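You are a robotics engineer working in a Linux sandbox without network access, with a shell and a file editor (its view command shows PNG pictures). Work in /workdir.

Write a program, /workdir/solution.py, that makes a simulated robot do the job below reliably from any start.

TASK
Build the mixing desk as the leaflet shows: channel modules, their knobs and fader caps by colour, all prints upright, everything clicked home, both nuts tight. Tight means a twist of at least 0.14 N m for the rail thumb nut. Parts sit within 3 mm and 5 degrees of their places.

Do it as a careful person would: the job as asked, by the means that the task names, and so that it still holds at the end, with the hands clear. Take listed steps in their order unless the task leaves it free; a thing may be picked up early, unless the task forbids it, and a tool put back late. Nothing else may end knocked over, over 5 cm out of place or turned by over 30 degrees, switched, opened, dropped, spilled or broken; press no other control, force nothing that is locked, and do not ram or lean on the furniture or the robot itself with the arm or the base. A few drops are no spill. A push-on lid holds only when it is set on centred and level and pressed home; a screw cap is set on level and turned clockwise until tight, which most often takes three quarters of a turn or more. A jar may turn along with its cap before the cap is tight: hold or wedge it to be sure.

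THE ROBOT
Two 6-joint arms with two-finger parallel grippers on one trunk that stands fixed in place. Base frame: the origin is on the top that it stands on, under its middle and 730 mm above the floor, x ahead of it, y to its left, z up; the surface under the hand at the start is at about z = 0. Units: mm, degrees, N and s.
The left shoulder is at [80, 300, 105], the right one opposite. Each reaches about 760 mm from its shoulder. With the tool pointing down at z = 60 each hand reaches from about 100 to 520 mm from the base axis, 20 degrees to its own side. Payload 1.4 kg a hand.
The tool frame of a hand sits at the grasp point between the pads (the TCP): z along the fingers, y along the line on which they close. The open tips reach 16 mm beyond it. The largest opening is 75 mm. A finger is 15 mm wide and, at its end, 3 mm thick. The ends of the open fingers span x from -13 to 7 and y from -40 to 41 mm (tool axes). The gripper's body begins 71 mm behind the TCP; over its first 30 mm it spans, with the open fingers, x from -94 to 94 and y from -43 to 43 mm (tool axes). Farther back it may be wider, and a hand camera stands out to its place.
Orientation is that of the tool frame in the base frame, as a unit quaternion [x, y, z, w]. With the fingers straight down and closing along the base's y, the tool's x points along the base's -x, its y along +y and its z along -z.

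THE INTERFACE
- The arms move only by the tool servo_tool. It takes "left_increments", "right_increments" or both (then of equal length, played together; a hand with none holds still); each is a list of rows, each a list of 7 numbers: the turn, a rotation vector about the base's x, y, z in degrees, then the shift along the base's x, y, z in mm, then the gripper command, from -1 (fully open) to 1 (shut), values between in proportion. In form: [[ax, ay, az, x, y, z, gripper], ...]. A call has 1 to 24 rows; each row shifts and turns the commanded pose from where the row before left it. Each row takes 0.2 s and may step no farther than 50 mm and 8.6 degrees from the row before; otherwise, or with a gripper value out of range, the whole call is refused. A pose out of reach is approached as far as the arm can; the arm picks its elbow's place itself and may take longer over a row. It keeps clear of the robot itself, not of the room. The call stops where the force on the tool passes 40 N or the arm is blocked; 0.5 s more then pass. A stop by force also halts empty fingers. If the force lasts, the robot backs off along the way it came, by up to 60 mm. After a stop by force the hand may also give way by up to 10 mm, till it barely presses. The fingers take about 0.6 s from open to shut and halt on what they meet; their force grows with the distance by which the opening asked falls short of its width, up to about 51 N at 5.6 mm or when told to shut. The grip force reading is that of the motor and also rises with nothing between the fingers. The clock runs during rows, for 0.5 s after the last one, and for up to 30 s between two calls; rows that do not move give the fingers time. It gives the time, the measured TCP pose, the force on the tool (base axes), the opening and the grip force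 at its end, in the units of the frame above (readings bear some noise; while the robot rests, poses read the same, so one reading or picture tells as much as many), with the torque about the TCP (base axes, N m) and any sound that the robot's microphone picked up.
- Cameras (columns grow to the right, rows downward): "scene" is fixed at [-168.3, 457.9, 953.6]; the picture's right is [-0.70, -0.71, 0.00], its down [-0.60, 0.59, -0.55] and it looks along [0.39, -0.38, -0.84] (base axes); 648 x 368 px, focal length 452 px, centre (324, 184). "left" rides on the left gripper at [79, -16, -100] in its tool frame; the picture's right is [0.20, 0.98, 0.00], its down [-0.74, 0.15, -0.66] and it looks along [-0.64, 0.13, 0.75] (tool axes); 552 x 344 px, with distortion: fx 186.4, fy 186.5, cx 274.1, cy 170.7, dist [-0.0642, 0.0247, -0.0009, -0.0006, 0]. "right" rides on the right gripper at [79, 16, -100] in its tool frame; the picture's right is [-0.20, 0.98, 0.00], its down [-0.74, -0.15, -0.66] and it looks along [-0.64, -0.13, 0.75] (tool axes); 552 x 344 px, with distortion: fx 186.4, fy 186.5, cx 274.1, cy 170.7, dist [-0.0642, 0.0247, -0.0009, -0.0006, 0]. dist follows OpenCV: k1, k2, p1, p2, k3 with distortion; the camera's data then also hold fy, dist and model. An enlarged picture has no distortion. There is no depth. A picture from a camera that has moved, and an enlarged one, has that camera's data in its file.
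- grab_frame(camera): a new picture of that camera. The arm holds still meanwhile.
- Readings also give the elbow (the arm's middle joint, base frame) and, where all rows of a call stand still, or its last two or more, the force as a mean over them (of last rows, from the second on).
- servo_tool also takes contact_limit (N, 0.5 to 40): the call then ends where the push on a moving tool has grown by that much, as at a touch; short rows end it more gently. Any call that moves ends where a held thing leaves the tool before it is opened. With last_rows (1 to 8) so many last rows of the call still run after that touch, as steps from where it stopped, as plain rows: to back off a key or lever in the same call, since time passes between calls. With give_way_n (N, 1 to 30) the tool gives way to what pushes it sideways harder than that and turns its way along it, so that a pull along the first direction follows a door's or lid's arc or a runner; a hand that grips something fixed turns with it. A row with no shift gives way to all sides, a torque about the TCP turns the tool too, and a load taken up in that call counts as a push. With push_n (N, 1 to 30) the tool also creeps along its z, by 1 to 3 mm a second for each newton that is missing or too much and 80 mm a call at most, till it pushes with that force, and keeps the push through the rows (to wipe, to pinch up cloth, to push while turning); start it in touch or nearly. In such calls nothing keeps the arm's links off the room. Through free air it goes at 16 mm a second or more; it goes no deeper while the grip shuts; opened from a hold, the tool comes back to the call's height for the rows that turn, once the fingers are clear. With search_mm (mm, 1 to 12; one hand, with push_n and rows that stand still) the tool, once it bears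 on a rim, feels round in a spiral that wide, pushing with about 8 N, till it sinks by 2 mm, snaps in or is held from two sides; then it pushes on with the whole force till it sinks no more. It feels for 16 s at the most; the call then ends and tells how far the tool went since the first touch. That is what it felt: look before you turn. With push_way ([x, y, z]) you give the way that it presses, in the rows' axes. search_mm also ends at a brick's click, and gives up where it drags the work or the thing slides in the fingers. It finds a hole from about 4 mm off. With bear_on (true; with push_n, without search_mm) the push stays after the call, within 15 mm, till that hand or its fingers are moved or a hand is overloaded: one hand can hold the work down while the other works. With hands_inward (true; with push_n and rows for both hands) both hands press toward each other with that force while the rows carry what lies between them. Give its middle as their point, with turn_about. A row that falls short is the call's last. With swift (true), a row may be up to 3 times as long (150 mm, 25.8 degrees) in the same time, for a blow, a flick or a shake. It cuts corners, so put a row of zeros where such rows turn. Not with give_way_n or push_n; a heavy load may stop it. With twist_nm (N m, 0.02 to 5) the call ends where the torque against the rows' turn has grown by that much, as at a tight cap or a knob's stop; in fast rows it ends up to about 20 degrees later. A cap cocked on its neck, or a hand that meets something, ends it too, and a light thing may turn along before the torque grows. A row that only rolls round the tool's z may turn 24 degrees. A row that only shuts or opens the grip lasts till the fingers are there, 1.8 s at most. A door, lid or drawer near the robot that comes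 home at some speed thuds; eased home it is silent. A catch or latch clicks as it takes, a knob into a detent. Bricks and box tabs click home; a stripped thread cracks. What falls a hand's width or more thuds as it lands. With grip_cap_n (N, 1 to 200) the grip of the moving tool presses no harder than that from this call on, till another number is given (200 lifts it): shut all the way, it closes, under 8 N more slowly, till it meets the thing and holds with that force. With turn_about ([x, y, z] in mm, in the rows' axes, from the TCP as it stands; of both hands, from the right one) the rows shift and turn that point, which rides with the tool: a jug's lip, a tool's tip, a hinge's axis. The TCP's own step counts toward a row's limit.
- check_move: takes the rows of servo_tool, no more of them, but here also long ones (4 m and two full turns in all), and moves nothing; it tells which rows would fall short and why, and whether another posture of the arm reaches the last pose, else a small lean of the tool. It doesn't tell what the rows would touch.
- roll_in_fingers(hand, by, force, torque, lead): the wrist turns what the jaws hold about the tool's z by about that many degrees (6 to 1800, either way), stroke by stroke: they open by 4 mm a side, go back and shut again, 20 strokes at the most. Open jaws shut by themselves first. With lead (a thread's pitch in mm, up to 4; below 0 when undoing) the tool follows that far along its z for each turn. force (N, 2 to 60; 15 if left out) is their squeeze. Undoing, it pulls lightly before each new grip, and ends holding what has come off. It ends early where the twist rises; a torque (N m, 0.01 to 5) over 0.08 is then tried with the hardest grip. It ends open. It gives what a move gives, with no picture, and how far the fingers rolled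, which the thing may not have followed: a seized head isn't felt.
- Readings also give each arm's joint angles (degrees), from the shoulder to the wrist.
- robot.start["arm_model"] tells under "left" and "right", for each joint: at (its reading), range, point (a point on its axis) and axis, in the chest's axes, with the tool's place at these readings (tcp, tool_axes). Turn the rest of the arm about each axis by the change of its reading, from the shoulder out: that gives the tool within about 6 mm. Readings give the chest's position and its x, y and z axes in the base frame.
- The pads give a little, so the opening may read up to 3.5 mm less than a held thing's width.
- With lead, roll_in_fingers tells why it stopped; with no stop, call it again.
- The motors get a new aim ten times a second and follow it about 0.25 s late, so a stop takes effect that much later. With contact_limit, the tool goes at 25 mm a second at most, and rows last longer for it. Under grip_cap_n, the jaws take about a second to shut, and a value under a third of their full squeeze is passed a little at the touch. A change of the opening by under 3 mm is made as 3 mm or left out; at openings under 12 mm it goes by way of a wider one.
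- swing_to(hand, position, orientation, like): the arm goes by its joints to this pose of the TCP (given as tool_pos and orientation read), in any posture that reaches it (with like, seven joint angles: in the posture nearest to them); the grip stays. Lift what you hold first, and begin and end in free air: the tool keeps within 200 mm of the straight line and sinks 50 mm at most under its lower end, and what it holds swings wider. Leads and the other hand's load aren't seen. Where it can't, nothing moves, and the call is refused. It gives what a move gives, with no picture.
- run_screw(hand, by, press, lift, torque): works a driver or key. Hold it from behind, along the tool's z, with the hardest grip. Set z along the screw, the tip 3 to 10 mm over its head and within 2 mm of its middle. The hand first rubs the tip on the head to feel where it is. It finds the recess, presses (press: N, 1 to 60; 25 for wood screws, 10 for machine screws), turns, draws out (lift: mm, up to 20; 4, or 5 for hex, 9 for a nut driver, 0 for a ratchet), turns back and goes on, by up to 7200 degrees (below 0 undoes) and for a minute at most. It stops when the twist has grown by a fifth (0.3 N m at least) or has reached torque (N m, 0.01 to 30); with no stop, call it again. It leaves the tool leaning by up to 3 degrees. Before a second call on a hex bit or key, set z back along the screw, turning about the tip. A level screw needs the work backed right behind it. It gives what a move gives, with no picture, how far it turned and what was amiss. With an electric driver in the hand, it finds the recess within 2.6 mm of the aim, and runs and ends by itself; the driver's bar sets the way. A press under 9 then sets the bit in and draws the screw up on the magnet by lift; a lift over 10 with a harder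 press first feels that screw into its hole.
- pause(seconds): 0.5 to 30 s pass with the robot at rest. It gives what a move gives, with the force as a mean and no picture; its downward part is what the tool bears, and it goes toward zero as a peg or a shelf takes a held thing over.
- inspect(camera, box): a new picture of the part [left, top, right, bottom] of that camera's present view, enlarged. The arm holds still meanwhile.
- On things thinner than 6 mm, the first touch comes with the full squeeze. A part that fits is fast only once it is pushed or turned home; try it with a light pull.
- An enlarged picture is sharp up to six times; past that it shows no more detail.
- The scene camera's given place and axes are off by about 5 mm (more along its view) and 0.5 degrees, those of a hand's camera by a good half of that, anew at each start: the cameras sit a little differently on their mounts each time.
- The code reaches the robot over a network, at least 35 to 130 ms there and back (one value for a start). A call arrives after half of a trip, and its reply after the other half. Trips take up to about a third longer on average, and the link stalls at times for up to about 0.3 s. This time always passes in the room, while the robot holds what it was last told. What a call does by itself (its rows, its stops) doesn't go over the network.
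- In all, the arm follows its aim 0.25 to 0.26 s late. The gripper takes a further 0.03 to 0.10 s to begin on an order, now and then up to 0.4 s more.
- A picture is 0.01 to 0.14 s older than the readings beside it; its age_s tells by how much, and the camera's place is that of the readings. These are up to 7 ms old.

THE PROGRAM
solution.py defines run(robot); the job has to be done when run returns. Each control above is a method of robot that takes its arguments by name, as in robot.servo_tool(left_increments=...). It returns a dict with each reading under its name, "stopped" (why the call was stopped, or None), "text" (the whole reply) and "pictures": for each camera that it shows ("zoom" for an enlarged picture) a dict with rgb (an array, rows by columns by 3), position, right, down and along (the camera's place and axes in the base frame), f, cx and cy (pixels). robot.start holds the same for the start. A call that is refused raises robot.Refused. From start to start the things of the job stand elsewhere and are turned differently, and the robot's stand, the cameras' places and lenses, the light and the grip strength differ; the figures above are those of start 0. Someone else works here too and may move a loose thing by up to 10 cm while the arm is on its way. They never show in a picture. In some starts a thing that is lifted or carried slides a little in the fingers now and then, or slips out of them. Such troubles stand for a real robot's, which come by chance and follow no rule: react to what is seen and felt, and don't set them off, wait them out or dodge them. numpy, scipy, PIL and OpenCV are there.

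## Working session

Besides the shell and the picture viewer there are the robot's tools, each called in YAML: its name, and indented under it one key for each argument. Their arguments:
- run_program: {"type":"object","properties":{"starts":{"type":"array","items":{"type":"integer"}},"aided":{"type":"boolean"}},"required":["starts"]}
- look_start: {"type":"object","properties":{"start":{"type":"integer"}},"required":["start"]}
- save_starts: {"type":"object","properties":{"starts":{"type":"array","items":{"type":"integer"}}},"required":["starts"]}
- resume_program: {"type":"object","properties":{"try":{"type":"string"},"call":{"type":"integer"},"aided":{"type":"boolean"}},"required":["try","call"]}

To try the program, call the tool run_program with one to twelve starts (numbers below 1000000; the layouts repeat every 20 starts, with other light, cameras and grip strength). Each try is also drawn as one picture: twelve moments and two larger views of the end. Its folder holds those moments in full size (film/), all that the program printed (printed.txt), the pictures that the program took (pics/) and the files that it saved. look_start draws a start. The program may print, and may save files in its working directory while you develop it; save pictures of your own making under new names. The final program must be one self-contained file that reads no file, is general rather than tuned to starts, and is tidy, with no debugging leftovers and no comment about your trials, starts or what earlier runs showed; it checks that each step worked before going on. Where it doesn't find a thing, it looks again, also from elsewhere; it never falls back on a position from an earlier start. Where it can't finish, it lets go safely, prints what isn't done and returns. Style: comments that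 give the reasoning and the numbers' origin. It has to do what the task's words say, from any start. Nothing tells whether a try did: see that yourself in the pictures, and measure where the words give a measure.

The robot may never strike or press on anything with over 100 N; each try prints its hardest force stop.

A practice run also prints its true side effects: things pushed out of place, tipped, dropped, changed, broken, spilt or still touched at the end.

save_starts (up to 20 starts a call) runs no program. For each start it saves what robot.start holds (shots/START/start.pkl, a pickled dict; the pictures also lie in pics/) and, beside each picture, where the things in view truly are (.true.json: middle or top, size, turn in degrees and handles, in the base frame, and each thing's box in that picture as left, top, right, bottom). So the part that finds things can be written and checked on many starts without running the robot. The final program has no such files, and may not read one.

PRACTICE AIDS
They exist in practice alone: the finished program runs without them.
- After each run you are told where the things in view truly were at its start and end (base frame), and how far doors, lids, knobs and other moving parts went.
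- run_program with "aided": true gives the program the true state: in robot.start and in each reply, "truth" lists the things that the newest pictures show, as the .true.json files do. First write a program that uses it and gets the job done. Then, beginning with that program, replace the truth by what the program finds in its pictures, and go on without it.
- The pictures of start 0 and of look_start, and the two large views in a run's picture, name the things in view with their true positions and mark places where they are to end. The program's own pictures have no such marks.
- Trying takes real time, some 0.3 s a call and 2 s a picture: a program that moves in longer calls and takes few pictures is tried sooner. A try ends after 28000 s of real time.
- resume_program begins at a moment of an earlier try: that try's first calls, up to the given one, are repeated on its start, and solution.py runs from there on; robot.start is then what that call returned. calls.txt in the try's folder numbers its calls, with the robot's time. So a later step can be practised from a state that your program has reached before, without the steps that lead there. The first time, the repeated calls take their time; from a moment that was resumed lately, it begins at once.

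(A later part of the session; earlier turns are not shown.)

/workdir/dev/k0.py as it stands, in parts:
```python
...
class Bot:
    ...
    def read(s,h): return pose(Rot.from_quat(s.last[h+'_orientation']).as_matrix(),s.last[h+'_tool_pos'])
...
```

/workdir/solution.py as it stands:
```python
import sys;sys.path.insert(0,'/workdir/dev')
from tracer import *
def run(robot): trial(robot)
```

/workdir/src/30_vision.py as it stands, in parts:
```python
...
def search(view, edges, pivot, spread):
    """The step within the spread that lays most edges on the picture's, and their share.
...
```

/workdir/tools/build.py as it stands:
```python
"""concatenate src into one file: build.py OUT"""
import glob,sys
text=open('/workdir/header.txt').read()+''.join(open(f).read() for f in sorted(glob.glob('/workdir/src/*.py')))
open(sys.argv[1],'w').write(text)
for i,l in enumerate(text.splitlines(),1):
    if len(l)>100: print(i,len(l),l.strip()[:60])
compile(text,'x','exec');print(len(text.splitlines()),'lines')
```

View /workdir/view/a.png

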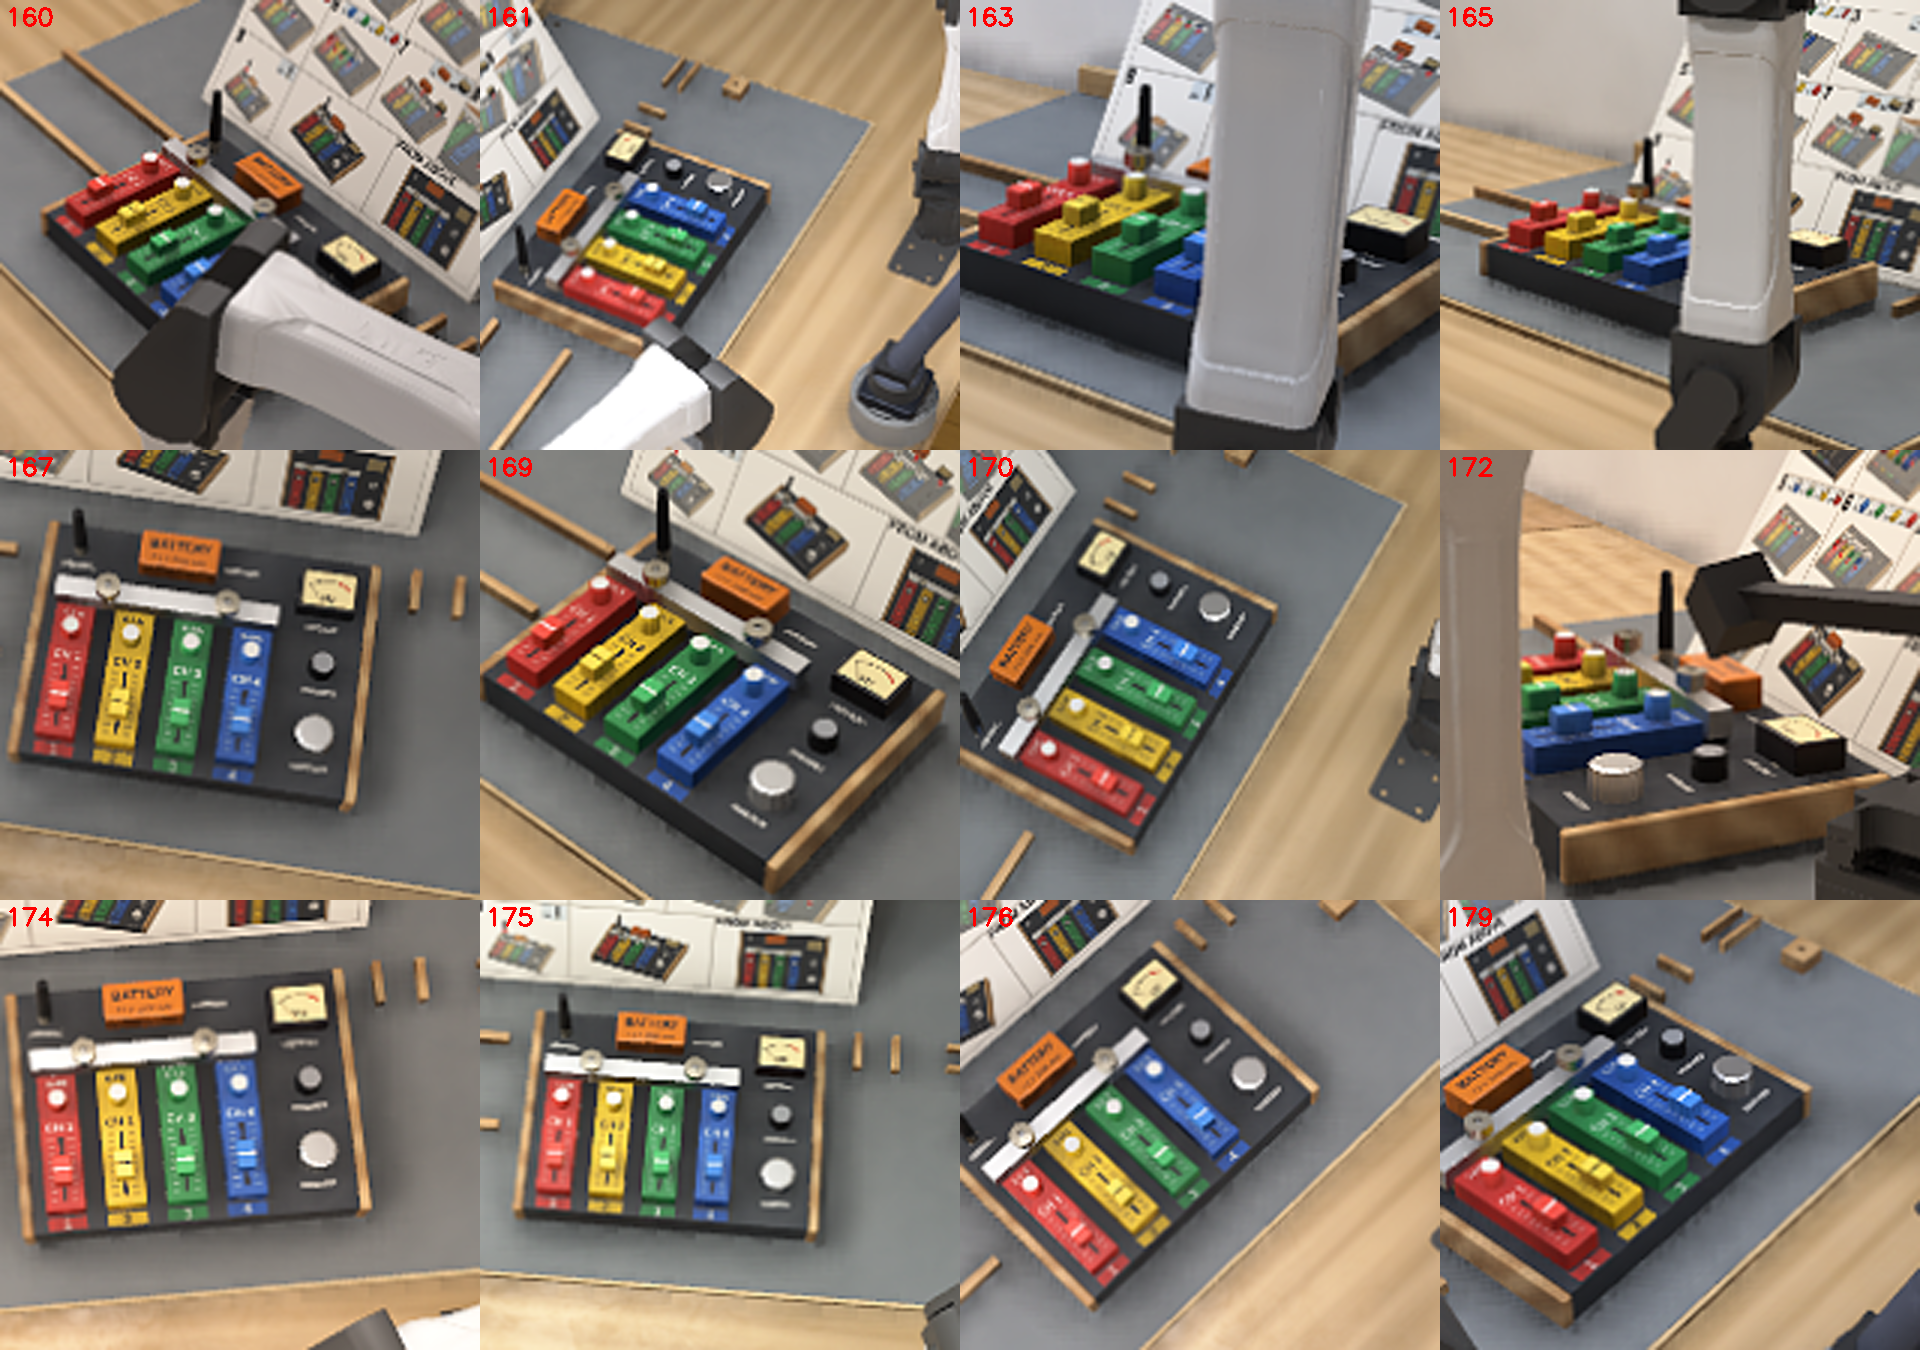

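```bash
cd /workdir; sed -n 110,364p src/40_arm.py; sed -n 338,375p runs/032_start160/log.txt | cut -c1-170; grep -n -B6 -A10 "cannot reach" runs/032_start167/log.txt | cut -c1-170
```

```text
class Arm:
    """One arm: its readings, its calibration against the desk and its moves.

    Joint angles are always readings or commands; poses are always true ones.
    """

    def __init__(self, robot, name):
        self.robot, self.name, self.sign = robot, name, 1 if name == "left" else -1
        self.foot = self.stand = at(60, 300 * self.sign, 105)
        self.errors, self.doubt, self.sightings = np.zeros(24), np.diag(ERRORS), []
        # What the last picture of the desk says is still amiss just where the hand is.
        self.shift, self.clicks = HERE, 0
        self.note(robot.start)
        self.aim, self.span, self.load = self.q, WIDEST, np.zeros((0, 4))
        self.lens, self.cast = robot.start["pictures"][name], np.ones(3)
        self.mount = inv(self.foot @ chain(self.q)[5]) @ camera_pose(self.lens)

    def note(self, reply):
        def reading(what):
            return np.array(reply[f"{self.name}_{what}"], float)

        j, mirror = reading("joint angles"), -self.sign
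        q = np.array([mirror * j[0], j[1], j[3], j[4], mirror * (j[5] - 90), mirror * j[6]])
        # The tool's place is given more finely than the angles are.
        T = chain(q)[5]
        finer = solve(at(reading("tool_pos") - place(self.foot @ T)) @ T)
        self.q = finer if abs(finer - q).max() < 0.5 else q
        self.opening = float(reading("opening"))
        self.force, self.torque = (self.stand[:3, :3] @ reading(r) for r in ("ft_force", "torque"))

    def ask(self, tool, **arguments):
        """Call the robot and count the clicks that it has heard."""
        try:
            reply = tool(**arguments)
        except self.robot.Refused as why:
            raise Setback(f"the {self.name} arm refused: {why}") from None
        sounds = [line for line in reply["text"].splitlines() if line.startswith("heard")]
        self.clicks += any("snap" in line or "click" in line for line in sounds)
        return reply

    # Where the arm truly is

    def base(self, errors):
        return self.shift @ nudge(errors[12:18], place(self.stand)) @ self.stand

    def frames(self, q, errors=None):
        e = self.errors if errors is None else errors
        base = self.base(e)
        return [base @ F for F in chain(q + e[:6] + e[6:12] * loads(q))]

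    def camera(self, q, errors=None):
        e = self.errors if errors is None else errors
        return self.frames(q, e)[5] @ self.mount @ nudge(e[18:])

    def joints(self, T):
        q = solve(inv(self.base(self.errors)) @ T) - self.errors[:6]
        return q - self.errors[6:12] * loads(q)

    @property
    def tool(self):
        return self.frames(self.q)[5]

    def misses(self, q, seen, errors):
        """The steps by which desks seen from the camera lie off the true one, and their
        slopes against the errors."""
        def steps(e):
            desk = self.camera(q, e) @ seen
            return np.concatenate([rotvec(desk), place(desk)], -1)

        now = steps(errors)
        return now, np.stack([steps(errors + 0.01 * e) - now for e in np.eye(24)], -1) * 100

    def spread(self):
        """How far the desk may seem to lie off its place in a picture taken now."""
        J = self.misses(self.q, inv(self.camera(self.q)), self.errors)[1] @ self.doubt
        return np.linalg.cholesky(J @ J.T + 4 * PLAY ** 2)

    def learn(self, view, desk):
        """Add a fit of the desk and estimate the errors anew from all fits so far."""
        self.shift = HERE
        scatter = inv(desk.information + 1e-4 * np.eye(6)) + PLAY ** 2
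        self.sightings.append((self.q, inv(view.T) @ desk.T, inv(np.linalg.cholesky(scatter))))
        q, seen, whiten = (np.array(column) for column in zip(*self.sightings))
        trust = np.ones(len(q))
        for _ in range(3):
            miss, slope = self.misses(q, seen, self.errors)
            J = (whiten @ slope * trust[:, None, None]).reshape(-1, 24) * ERRORS
            miss = dot(whiten, miss[:, None])
            doubt = inv(J.T @ J + np.eye(24))
            change = -doubt @ (J.T @ (miss * trust[:, None]).ravel() + self.errors / ERRORS)
            self.errors = self.errors + ERRORS * change
            # A fit that disagrees with the rest by over four deviations counts less.
            left = miss + (whiten @ slope) @ (ERRORS * change)
            trust = 1 / np.sqrt(1 + dot(left, left) / 16)
        self.doubt = ERRORS[:, None] * np.linalg.cholesky(doubt)

    def anchor(self, view, desk):
        """Take the hand to be just where a fit of the desk, made in this posture, puts it."""
        self.shift = inv(desk.T) @ view.T @ inv(self.camera(self.q)) @ self.shift

    # Pictures

    def look(self, blockers, point=None, radius=0.0):
        """The whole view, or as large a one as shows a ball about the point."""
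        T = self.camera(self.q)
        frames = self.frames(self.q)
        blockers = [*blockers, (UPPER_ARM, frames[1]),
                    (hand_shape(round(self.opening + 1)), frames[5])]
        view = View(self.lens, T)
        half = view.size / 2
        zoom = 1 if point is None else half[1] * norm(point - view.eye) / view.focal[1] / radius
        if zoom < 1.1:
            picture = self.ask(self.robot.grab_frame, camera=self.name)["pictures"][self.name]
        else:
            half = half / min(zoom, 6)
            middle = np.clip(view.project(point), half, view.size - half)
            window = np.r_[middle - half, middle + half].tolist()
            picture = self.ask(self.robot.inspect, camera=self.name, box=window)["pictures"]["zoom"]
        view = View(picture, T, blockers)
        view.rgb /= self.cast
        return view

    # Moves

    def clearance(self, room, q, hand):
        """The least gap between the room and the forearm or the balls that ride on the tool,
        or between those and the upper arm."""
        frames = self.frames(q)
        elbow, wrist, knuckle = (place(F) for F in frames[1:4])
        links = np.concatenate([np.linspace(elbow, wrist, 7, axis=-2),
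                                np.linspace(wrist, knuckle, 3, axis=-2)], -2)
        points = np.concatenate([apply(frames[5], hand[:, :3]), links], -2)
        own = apply(inv(frames[1]) @ frames[5], hand[:, :3])
        own[..., 2] -= np.clip(own[..., 2], -264, 0)
        return np.minimum(room.gaps(points, np.r_[hand[:, 3], np.full(10, 42)]).min(-1),
                          (norm(own) - hand[:, 3] - 40).min(-1))

    def play(self, path, rest=1, **options):
        """Command a list of joint angles row by row, then so many rows of rest."""
        path = np.vstack([self.aim, *path, *[path[-1]] * rest])
        T = chain(path)[5]
        rows = np.c_[rotvec(T[1:] @ inv(T[:-1])), np.diff(place(T), axis=0),
                     np.full(len(T) - 1, 1 - 2 * self.span / WIDEST)].round(4)
        for first in range(0, len(rows), 24):
            options[f"{self.name}_increments"] = rows[first:first + 24].tolist()
            reply = self.ask(self.robot.servo_tool, **options)
            self.note(reply)
            self.aim = self.q if reply["stopped"] else path[min(first + 24, len(rows))]
            if reply["stopped"]:
                raise Setback(reply["stopped"])

    def glide(self, T, pace=10, gain=1.0, **options):
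        """Move the tool straight to a pose nearby, by so many mm a row.

        The command moves by what is left to go, so that repeated calls take up
        the few mm by which the joints' friction holds the tool back.
        """
        now = self.tool
        step = gain * step_of(T @ inv(now), place(now))
        count = int(1 + max(norm(step[:3]) / 6, norm(step[3:]) / pace))
        line = [nudge(step * k / count, place(now)) @ now for k in range(count + 1)]
        q = self.joints(np.array(line))
        path = self.aim + q[1:] - q[0]
        if spare_range(path).min() < -1.5:
            raise Setback(f"the {self.name} arm cannot reach")
        self.play(path, **options)

    def settle(self, T, tolerance):
        """Glide on till the readings put the fingertips where T has them, or they touch."""
        for _ in range(4):
            if norm(self.force) > 1.5 * TOUCH:
                return self.relax()
            if norm(apply(self.tool, TIP * Z) - apply(T, TIP * Z)) < tolerance:
                break
            self.glide(T, gain=0.85)

    def lower(self, by):
        self.glide(at(0, 0, -by) @ self.tool)

    def bear(self, force, point=TIP * Z):
        """Press straight down with a point of the tool that is in touch with something.

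        The wrist is so soft that a hand which is merely sent downwards pushes along
        the line from wrist to fingertips: that cocks a part and shoves the desk. So
        each joint is commanded ahead of its reading by just its share of the force.
        """
        aim = self.q + SOFTNESS * levers(self.q, point) * force / 1000
        self.play(stepped([self.aim, np.clip(aim, LOWEST - 1.5, HIGHEST + 1.5)], 20, 6)[1:])

    def relax(self):
        """Take back all push. The links spring back too, so it takes two goes."""
        for _ in range(2):
            self.bear(0)

    def grip(self, span):
        self.span = float(np.clip(span, 0, WIDEST))
        self.play([self.aim])

    def follow(self, corners, pace=35):
        """Go through joint angles in free air, by so many mm a row."""
        self.play(stepped([self.aim, *corners], pace, 7.5)[1:])
        # At rest the joints stand about where they are commanded. Leaning towards
        # their readings mends what is not known of the command after a stop.
        self.aim = (self.aim + self.q) / 2

    def waypoints(self, ends):
        """The two ends of a way, the same raised or drawn in, and lookouts between them."""
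        tucked = np.c_[ends[:, 0], np.tile(TUCKED[1:], (2, 1))]
        detours = norm(lookouts()[:, None] - ends).sum(1)
        stops = np.vstack([*(ends - lift * SHOULDER for lift in (0, 5, 12, 22)),
                           self.joints(at(0, 0, 30) @ self.frames(ends)[5]),
                           tucked, tucked - 20 * SHOULDER,
                           lookouts()[np.argsort(detours)[:1500:50]]])
        return stops[spare_range(stops) >= min(spare_range(ends).min(), 0)]

    def travel(self, room, goal):
        """Go to the joint angles by the shortest way that stays clear. The legs between
        waypoints are checked only as they come into question."""
        if spare_range(goal) < -1.5:
            raise Setback(f"the {self.name} arm cannot reach")
        hand = np.vstack([hand_balls(round(max(self.opening, self.span)), self.sign), self.load])
        ends = np.array([self.aim, goal])
        tight, tips = self.clearance(room, ends, hand), place(self.frames(ends)[5])
        stops, lack, least = self.waypoints(ends), {}, {}
        cost = norm(stops[:, None] - stops) + 3
        while True:
            before, legs = shortest_path(cost, indices=0, return_predecessors=True)[1], [(1, 1)]
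            while legs[0][0]:
                legs.insert(0, (before[legs[0][0]], legs[0][0]))
            legs.pop()
            if set(legs) <= set(lack):
                break
            for leg in set(legs) - set(lack):
                path = stepped(stops[list(leg)], 10, 4)
                gaps = self.clearance(room, path, hand)
                # 24 mm allow for corners cut at speed; near its ends a way may be as tight as they.
                need = (tight - 3 + norm(place(self.frames(path)[5])[:, None] - tips) / 4).min(1)
                lack[leg], least[leg] = max((np.minimum(need, 24) - gaps).max(), 0), gaps.min()
                cost[leg] += 10 * lack[leg] + 3 * lack[leg] ** 2
        if min(map(least.get, legs)) < min(tight.min() - 5, 2):
            raise Setback(f"the {self.name} arm finds no clear way")
        self.shift = HERE
        self.follow([stops[k] for _, k in legs], 35 if max(map(lack.get, legs)) < 8 else 10)


def stepped(corners, shift, angle):
    """A path through joint angles with steps of the tool of at most so many mm and degrees."""
    path = [corners[0]]
    for a, b in zip(corners, corners[1:]):
        T = chain(np.linspace(a, b, 13))[5]
        steps = 12 * max(norm(np.diff(place(T), axis=0)).max() / shift,
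                         norm(rotvec(T[1:] @ inv(T[:-1]))).max() / angle)
        path += list(np.linspace(a, b, int(np.ceil(steps - 1e-6)) + 1)[1:])
    return np.array(path + [corners[-1]] * (len(path) == 1))
[ 1857 c637] PRINT green knob: the right arm cannot reach
[ 1863 c641] CHECK desk [0. 0. 0. 0. 0. 0.]
[ 1864 c642] snapshot 642 green knob
[ 1864 c642] SURVEY 1 green knob [-182.  -183.7  -38.7]
[ 1882 c653] study green knob 653 True [-182.  -183.5  -41.4] tilt 85.9 ev [37.  1.]
[ 1887 c655] study green knob 655 True [-181.  -183.6  -39. ] tilt 85.9 ev [89.  5.]
[ 1891 c657] study green knob 657 True [-182.  -184.   -39.1] tilt 86.1 ev [141.   7.]
[ 1895 c657] choose green knob right cost 7.8 lean 46 w 17.0 hold [-0.  10.9 21.2] 40
[ 1900 c659] study green knob 659 True [-182.4 -183.6  -39.1] tilt 86.5 ev [190.  18.]
[ 1907 c665]   load 665 f913 0.85 121 [-0.2 -1.1 -0.2 -0.4  0.5 -0.1] | 0.85 121  15.8
[ 1908 c665] SEAT green knob lean 41 q [  66.   31.   88.   52.   41. -104.]
[ 1917 c668]   load 668 f320 0.67 121 [ 0.   0.2  0.   0.5  0.  -0.7] | 0.81 120 [ 2.   4.1  1.6  3.1  0.2 -3.9] 15.8
[ 1918 c669]   load 669 f914 0.80 121 [ 0.   0.   0.2  0.  -0.1  0.1] | 0.81 121  15.8
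[ 1919 c669]   desk 668 0.75 1920 [-0.3 -0.1 -0.1 -0.4  0.1  0.1]
[ 1919 c669]   at [-1.3 -1.1 24.9] tilt [0.8 0.1]  F [ 0. -1. -1.] 
[ 1922 c671]   load 671 f320 0.63 121 [ 0.   0.2  0.   0.4 -0.  -0.5] | 0.66 122  15.8
[ 1922 c671]   desk 671 0.76 1884 [-0.1 -0.1 -0.  -0.   0.1  0.3]
[ 1922 c671]   at [ 0.1 -0.4 14.4] tilt [0.4 0.2]  F [-1.  0.  1.] 
[ 1942 c677]   touch False -4.1:0 -7.3:1 -8.2:4 -8.5:4 -9.0:7 side [ 0.6 -0.2] F [-4.  1.]
[ 1946 c678]   press False -2.6:13 side [-1.3 -0.1] F [-3.  2.]
[ 1948 c679]   load 679 f320 0.67 121 [-0.   0.2  0.   0.2 -0.1 -0.5] | 0.70 123  15.8
[ 1948 c679]   desk 679 0.77 1812 [-0.3  0.7  0.1 -1.1 -0.2 -3.2]
[ 1948 c679]   at [ 0.8 -0.5  1.8] tilt [-0.3 -1.7]  F [-3.  2. 13.] 
[ 1953 c680] heard: snap
[ 1953 c680]   press True -2.5:18 side [-1.6  0.4] F [-1. -0.]
[ 1964 c684] HOME green knob click
[ 1965 c685] snapshot 685 blue knob
[ 1965 c685] choose blue knob right cost 0.3 lean 10 w 17.0 hold [-2.  -0.5 20. ] 10
[ 1974 c688] study blue knob 688 True [-145.6 -259.3  -29.4] tilt 0.2 ev [129.  17.]
[ 1983 c695]   load 695 f886 0.80 118 [-0.6  0.1 -0.   0.4  0.2  0.1] | 0.80 118  16.0
[ 1983 c695] SEAT blue knob lean 10 q [ 32.  28.  80.  70.  -9. 105.]
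[ 1988 c697]   load 697 f310 0.69 118 [ 0.1 -0.1 -0.1  0.3  0.  -0.6] | 0.80 117 [ 2.5 -0.9  0.9  1.9  0.  -3.4] 16.0
[ 1989 c698]   load 698 f886 0.73 118 [ 0.   0.   0.   0.   0.  -0.1] | 0.72 118  16.0
[ 1989 c698]   desk 697 0.78 1845 [ 0.  -0.1  0.1 -0.1 -0.4  0.3]
[ 1989 c698]   at [-1.   2.1 23.5] tilt [0.1 0. ]  F [-1. -0. -0.] 
[ 1991 c700]   load 700 f310 0.68 118 [ 0.1 -0.1 -0.   0.2  0.  -0.5] | 0.81 116 [ 2.8 -1.2  1.   1.8 -0.  -3.2] 16.0
[ 1992 c701]   load 701 f885 0.77 118 [-0.1 -0.2  0.  -0.   0.  -0.1] | 0.77 118  16.0
[ 1992 c701]   desk 700 0.77 1760 [-0.  -0.1  0.   0.3 -0.1  0.3]
309-[ 1609 c568] heard: snap
310-[ 1609 c568]   press True -1.9:16 side [-0.4 -0.7] F [-1. -0.]
311-[ 1617 c572] HOME blue knob click
312-[ 1618 c573] snapshot 573 red fader cap
313-[ 1619 c573] choose red fader cap left cost 3.6 lean 27 w 15.6 hold [-2.1  0.  19.8] 10
314-[ 1632 c578] study red fader cap 578 True [-182.4  137.5  -35.8] tilt 32.9 ev [131. 100.  89. 101.]
315:[ 1635 c584] PRINT red fader cap: the left arm cannot reach
316-[ 1640 c588] CHECK desk [0. 0. 0. 0. 0. 0.]
317-[ 1641 c589] snapshot 589 red fader cap
318-[ 1641 c589] SURVEY 1 red fader cap [-182.4  137.5  -35.8]
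319-[ 1645 c592] study red fader cap 592 True [-182.1  139.1  -35.6] tilt 32.8 ev [75. 55. 49. 55.]
320-[ 1645 c592] choose red fader cap left cost 4.8 lean 3 w 15.6 hold [-6.   0.  18.4] 30
321-[ 1649 c594] study red fader cap 594 True [-182.5  138.8  -35.7] tilt 32.5 ev [148. 110.  97. 110.]
322-[ 1673 c606]   load 606 f774 0.85 122 [-2.   1.8 -2.7 -1.3  0.8  0. ] | 0.83 100  15.4
323-[ 1673 c606] PUT red fader cap lean 21 at [-31.  465.5 -45.4] tilt 8.0
324-[ 1690 c612]   touch False -1.4:1 -1.9:3 -2.2:4 -2.5:5 side [ 1.8 -1.4] F [-1. -0.]
325-[ 1701 c618] snapshot 618 red fader cap
```

```bash
cd /workdir; cat src/60_planner.py; sed -n 596,604p runs/032_start160/calls.txt | cut -c1-260
```

```text
# --------------------------------------------------------------------------
# Choosing how to hold a part, and where to put it down for a better hold
# --------------------------------------------------------------------------

# Each open finger stands so far off the part. The hand comes in and leaves along its
# fingers by BACK.
FINGER_GAP, BACK = 4.5, 35.0

# Putting a part down on the way costs this much, and as much more each further time.
LAYOVER = 3
# The cost taken for a lie from which no hold leads straight to the seat.
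DEAD_END = 18

# Millimetres and degrees kept in hand, since it is not known how a part will sit in the
# fingers, and even less how it will lie once it has been put down.
RESERVE, LYING_RESERVE = 1.5, 4.0

# Shutting fingers turn a part square to them from this far off (degrees); to come in so
# far askew they open by that much more (mm).
SKEW, SKEW_ROOM = 25, 7

# direct: whether it leads straight to the seat. skew: by how much the tool is off square.
Plan = namedtuple("Plan", "cost arm tool width direct skew room", defaults=(False, HERE, 0))
NO_PLAN = Plan(np.inf, None, None, None)


def open_for(width):
    return np.minimum(np.rint(width + 2 * FINGER_GAP), WIDEST)


def way_out(part, holds):
    """How far the hand has to draw back till its tips have left the part."""
    return np.maximum(BACK, TIP + 8 - apply(inv(holds), part.shape.corners)[..., 2].min(-1))


def backed(tools, by):
    moved = tools.copy()
    moved[..., :3, 3] -= np.asarray(by)[..., None] * tools[..., :3, 2]
    return moved


class Planner(Scout):
    """Costs are on one scale: 1 is as bad as a hand that leans by 30 degrees."""

    def posture_cost(self, arm, tools, *others, reserve=RESERVE):
        """The cost of tool poses, if the arm reaches them and the others that go with them."""
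        q = np.array([arm.joints(T) for T in (tools, *others)])
        spare, lean = spare_range(q).min(0), angle_between(tools[..., :3, 2], -Z)
        # A stretched elbow turns far for a small step outwards.
        cost = ((lean / 30) ** 2 + (np.maximum(8 - spare, 0) / 6) ** 2
                + (np.maximum(60 - q[..., 2].min(0), 0) / 20) ** 2)
        return np.where((spare > reserve) & (lean < 68 - reserve), cost, np.inf)

    def crowding(self, arm, room, tools, widths, reserve=RESERVE):
        """The cost of how near the open hand comes to other things."""
        gaps, openings = np.zeros(len(tools)), open_for(widths)
        for opening in np.unique(openings):
            these = openings == opening
            gaps[these] = arm.clearance(room, arm.joints(tools[these]),
                                        hand_balls(opening, arm.sign))
        return np.where(gaps > reserve - 2, (np.maximum(8 - gaps, 0) / 4) ** 2, np.inf)

    def site(self, arm, room, part, T, holds, toll, reserve=RESERVE):
        """For each hold, the least cost of having the part at T, and the tool's pose for it.

        There the hand comes and goes both empty and, from above, with the part.
        """
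        tools = T @ np.array(part.same)[:, None] @ holds.T
        away = backed(tools, way_out(part, holds.T))
        raised = at(0, 0, part.lift) @ tools
        cost = toll + self.posture_cost(arm, tools, away, raised, reserve=reserve)
        # The clearance takes longest, so only the easiest postures are tried for it.
        order = np.argsort(cost, None)[:np.isfinite(cost).sum()]
        result = np.full(cost.shape, np.inf)
        for batch in np.array_split(order, range(150, len(order), 150)):
            k = np.unravel_index(batch, cost.shape)
            result[k] = cost[k] + np.maximum(*(
                self.crowding(arm, room, T[k], holds.width[k[1]], reserve) for T in (tools, away)))
            if len(batch) and cost[k][-1] > result.min() + 4:
                break
        turns = result.argmin(0), np.arange(len(holds.T))
        return result[turns], tools[turns]

    def seating(self, arm, room, part, holds, reserve=RESERVE):
        """The same for its seat. There a leaning hand pushes less truly, and the camera should
        have a quarter of the desk in the half of its picture that the hand leaves free."""
        tools = part.goal @ np.array(part.same)[:, None] @ holds.T
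        x, y, z = np.moveaxis(apply(inv(tools @ arm.mount) @ self.desk, DESK_TOP[::7]), -1, 0)
        shown = ((abs(x) < 1.3 * z) & (-0.9 * z < y) & (y < 0.2 * z)).mean(-1)
        steep = np.maximum(angle_between(tools[..., :3, 2], -Z) - 30, 0)
        toll = 2 * np.maximum(1 - 4 * shown, 0) + (steep / 13) ** 2
        return self.site(arm, room, part, part.goal, holds, toll, reserve)

    def direct(self, part, T, rooms, seatings, reserve=RESERVE):
        """The best way to take the part from a pose straight to its seat."""
        plans = []
        for arm, room, toll in zip(self.arms, rooms, seatings):
            cost, tools = self.site(arm, room, part, T, part.holds, toll, reserve)
            k = cost.argmin()
            plans.append(Plan(cost[k], arm, tools[k], part.holds.width[k], True))
        return min(plans, key=lambda plan: plan.cost)

    def attitudes(self, arm, part, hold, width):
        """For each rest, the best way to let go of it: cost, rest, and the tool's pose with
        the part's middle over the origin and all just clear of the plane z = 0."""
        hand = hand_balls(open_for(width), arm.sign)
        for rest in part.rests[not part.stands:]:
            options = []
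            for same, lean in itertools.product(part.same, range(0, part.lean + 1, 8)):
                T = part.lying(rest @ same, np.zeros(3))
                middle = apply(T, part.shape.centre)
                upright = swing((T @ hold)[:3, 2], -Z)
                if norm(upright) - lean > 64:
                    continue
                leaned = nudge(np.r_[unit(upright) * min(lean, norm(upright)), 0, 0, 0], middle) @ T
                rise = max(1 - apply(leaned, part.skin)[:, 2].min(),
                           2 - (apply(leaned @ hold, hand[:, :3])[:, 2] - hand[:, 3]).min())
                options.append(((max(norm(upright) - lean, 0) / 35) ** 2 + (lean / 20) ** 2
                                + (rise / 6) ** 2, T, at(0, 0, rise) @ leaned @ hold))
            if options:
                yield min(options, key=lambda option: option[0])

    def onward(self, part, lying, moves, seatings):
        """For each move of a lying part, about what it would then cost to take it to its seat."""
        tools, costs = lying @ np.array(part.same)[:, None] @ part.holds.T, []
        for arm, toll in zip(self.arms, seatings):
            rating = toll + (angle_between(tools[..., :3, 2], -Z) / 25) ** 2
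            k = np.unravel_index(np.argsort(rating, None)[:36:3], rating.shape)
            costs.append(toll[k[1]] + self.posture_cost(arm, moves[:, None] @ tools[k],
                                                        reserve=LYING_RESERVE))
        return np.hstack(costs).min(1)

    def spots(self, arm, room, part, lying, tool, width, seatings):
        """Free, flat places to let go in that attitude, as costs and moves from the origin.
        Those come first from which the way on is easy."""
        points = np.mgrid[-280:120:25, -560:561:25, :1].reshape(3, -1).T.astype(float)
        points[:, 2] = room.height_at(points)
        free = room.gaps(points + 16 * Z, np.zeros(1)) > 24
        points = points[free & (points[:, 2] <= BOARD + 1)]
        moves = np.array([at(point) for point in points])[:, None] @ turn(Z, np.arange(0, 360, 30))
        moves = moves.reshape(-1, 4, 4)
        tools = moves @ tool
        cost = self.posture_cost(arm, tools, backed(tools, BACK), at(0, 0, part.lift) @ tools)
        cost += ((norm((place(moves) - place(arm.stand))[:, :2]) - 330) / 200) ** 2
        best = np.argsort(cost)[:min(np.isfinite(cost).sum(), 1200)]
        onward = np.minimum(self.onward(part, lying, moves[best], seatings), DEAD_END)
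        # Leave room for the fingers all round, and for a part that tumbles or rolls.
        outline = apply(lying, part.skin)[::5] * (1, 1, 0)
        outline = np.vstack([outline, outline + 14 * unit(outline)])
        for k in best[np.argsort(cost[best] + onward)]:
            if np.ptp(room.height_at(apply(moves[k], outline))) < 1:
                crowding = self.crowding(arm, room, tools[k][None], np.array([width]))[0]
                if np.isfinite(crowding):
                    yield cost[k] + crowding / 4, moves[k]

    def layover(self, arm, part, hold, width, rooms, seatings):
        """Where to put down a part so held that the next hold serves better."""
        room, best = rooms[self.arms.index(arm)], NO_PLAN
        for cost, lying, tool in sorted(self.attitudes(arm, part, hold, width), key=lambda a: a[0]):
            cost += LAYOVER * (part.layovers + 1)
            spots = self.spots(arm, room, part, lying, tool, width, seatings)
            for more, move in itertools.islice(spots, 0, 16 * (cost < best.cost), 5):
                # Failing a way on to the seat, a lie nearer to upright is a gain.
                if cost + more < best.cost:
                    onward = self.direct(part, move @ lying, rooms, seatings, LYING_RESERVE).cost
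                    onward = min(onward, DEAD_END + angle_between(lying[:3, 2], Z) / 6)
                    if cost + more + onward < best.cost:
                        best = Plan(cost + more + onward, arm, move @ tool, width)
        return best

    def outlook(self, part, whim):
        """Each arm's room, and its costs of seating the part by each hold. With a whim, chance
        has a say, so that a hold that has failed is not chosen again and again."""
        rooms = [self.room(arm, but=part) for arm in self.arms]
        return rooms, [self.seating(arm, room, part, part.holds)[0] + part.holds.cost
                       + whim * self.chance.exponential(1, len(part.holds.T))
                       for arm, room in zip(self.arms, rooms)]

    def askew(self, part, rooms):
        """The last resort: a hold anywhere on the faces that can be pinched, and not square."""
        chance, holds, skews = self.chance, [], []
        for k in chance.integers(len(part.pinches), size=6000):
            middle, axis, width, cost = part.pinches[k]
            aside = np.cross(axis, chance.normal(0, part.shape.radius / 4, 3))
            pads = middle + aside + np.outer((-1, 1), axis) * (width / 2 - 2.5)
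            angle, flip = chance.uniform(0, 360), chance.choice((0, 180))
            hold = pinching(middle + aside, axis, angle, flip, 2)
            off = chance.uniform(-SKEW, SKEW, 3) * (1, 0, 1) * chance.uniform()
            skew = nudge(np.r_[off, 0, 0, 0], (TIP - 2) * Z)
            if (part.shape.gaps(pads).max() < -2 and part.clears(hold, width + 2) > -0.5
                    and part.clears(hold @ skew, open_for(width + SKEW_ROOM)) > 2):
                holds.append((hold @ skew, width + SKEW_ROOM, cost / 3 + (norm(off) / 12) ** 2))
                skews.append(skew)
        if not holds:
            return NO_PLAN
        holds, plans = Holds(*map(np.array, zip(*holds))), []
        for arm, room in zip(self.arms, rooms):
            cost, tools = self.site(arm, room, part, part.T, holds, holds.cost)
            k = cost.argmin()
            plans.append(Plan(cost[k], arm, tools[k], holds.width[k] - SKEW_ROOM, False, skews[k],
                              SKEW_ROOM))
        return min(plans, key=lambda plan: plan.cost)

    def choose(self, part, whim):
        """The arm and the tool's pose to pick the part up with."""
        rooms, seatings = self.outlook(part, whim)
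        best, holds = self.direct(part, part.T, rooms, seatings), part.holds
        if best.cost < LAYOVER * (part.layovers + 1) + 2:
            return best
        offers = []
        for arm, room in zip(self.arms, rooms):
            toll = holds.cost + whim * self.chance.exponential(1, len(holds.T))
            cost, tools = self.site(arm, room, part, part.T, holds, toll)
            for k in np.argsort(cost)[:min(24, np.isfinite(cost).sum())]:
                # A first, quick rating: by how far from upright the part would then lie.
                ways = self.attitudes(arm, part, holds.T[k], holds.width[k])
                gains = [more + angle_between(lying[:3, 2], Z) / 15 for more, lying, _ in ways]
                offers.append((cost[k] + min(gains, default=np.inf), cost[k], arm, tools[k], k))
        for _, cost, arm, tool, k in sorted(offers, key=lambda offer: offer[0])[:3]:
            cost += self.layover(arm, part, holds.T[k], holds.width[k], rooms, seatings).cost
            if cost < best.cost:
                best = Plan(cost, arm, tool, holds.width[k])
        if not np.isfinite(best.cost):
            best = self.askew(part, rooms)
        if not np.isfinite(best.cost):
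            raise Setback("no hand can get at it")
        return best
596 926.0 s inspect
597 927.0 s servo_tool
598 927.8 s servo_tool
599 928.7 s servo_tool
600 929.5 s servo_tool
601 930.8 s servo_tool
602 932.0 s servo_tool
603 934.5 s servo_tool
604 934.7 s inspect
```

```bash
cd /workdir; python tools/build.py solution.py; python - <<'E'
import ast,re
s=open('/workdir/solution.py').read();t=ast.parse(s)
print(len(s.splitlines()),'lines; longest',max(map(len,s.splitlines())))
print([l for l in s.splitlines() if re.search(r'\bopen\(|pickle|truth"|imwrite|/workdir|sys\.|os\.',l)])
print([l.strip() for l in s.splitlines() if 'print(' in l])
names=[n.name for n in ast.walk(t) if isinstance(n,(ast.FunctionDef,ast.ClassDef))]+[x.id for n in t.body if isinstance(n,ast.Assign) for g in n.targets for x in ast.walk(g) if isinstance(x,ast.Name)]
print('unused',[n for n in set(names) if len(re.findall(r'\b'+n+r'\b',s))<2])
print([l.strip() for l in s.splitlines() if re.search(r'(?i)\b(trial|run \d|start \d|earlier|practice|debug|todo|layout)',l)])
exec(compile(s,'solution.py','exec'),{'__name__':'solution'});print('loads')
E
sed -n 1,45p solution.py; cp solution.py bak_032/solution_built.txt
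```

```text
2531 lines
2531 lines; longest 100
[]
['print(f"{part.name}: {why}")', 'print(f"Giving up: {why}")', 'print(f"Not done: {\', \'.join(left)}" if left else "The desk is built.")']
unused []
[]
loads
"""Builds the mixing desk in the leaflet's order.

The arms' readings are off by millimetres and degrees, and the seats forgive
about one millimetre. So the desk itself serves as a calibration target: all is
placed in its frame (its top is z = 0), and each part is lined up with its seat
by pictures that show both at once, then felt in and pushed till it clicks.

Parts are found by fitting models of them to the edges in the hand cameras'
pictures. One that lies so that no hold leads to its seat is put down on the way
and taken anew. Lengths are in mm, angles in degrees and forces in N.
"""
import contextlib
import copy
import functools
import itertools
from collections import namedtuple

import cv2
import numpy as np
from numpy.linalg import inv
from scipy.ndimage import gaussian_filter1d, maximum_filter1d
from scipy.optimize import linprog
from scipy.sparse.csgraph import shortest_path
from scipy.spatial.transform import Rotation


class Setback(Exception):
    """A step did not work; the part has to be looked at and tried anew."""


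# --------------------------------------------------------------------------
# Poses: 4 x 4 matrices or arrays of them, in mm and degrees
# --------------------------------------------------------------------------

X, Y, Z = np.eye(3)
HERE = np.eye(4)


def at(*place):
    T = np.eye(4)
    T[:3, 3] = np.hstack(place)
    return T


def turn(axis, angle):
```

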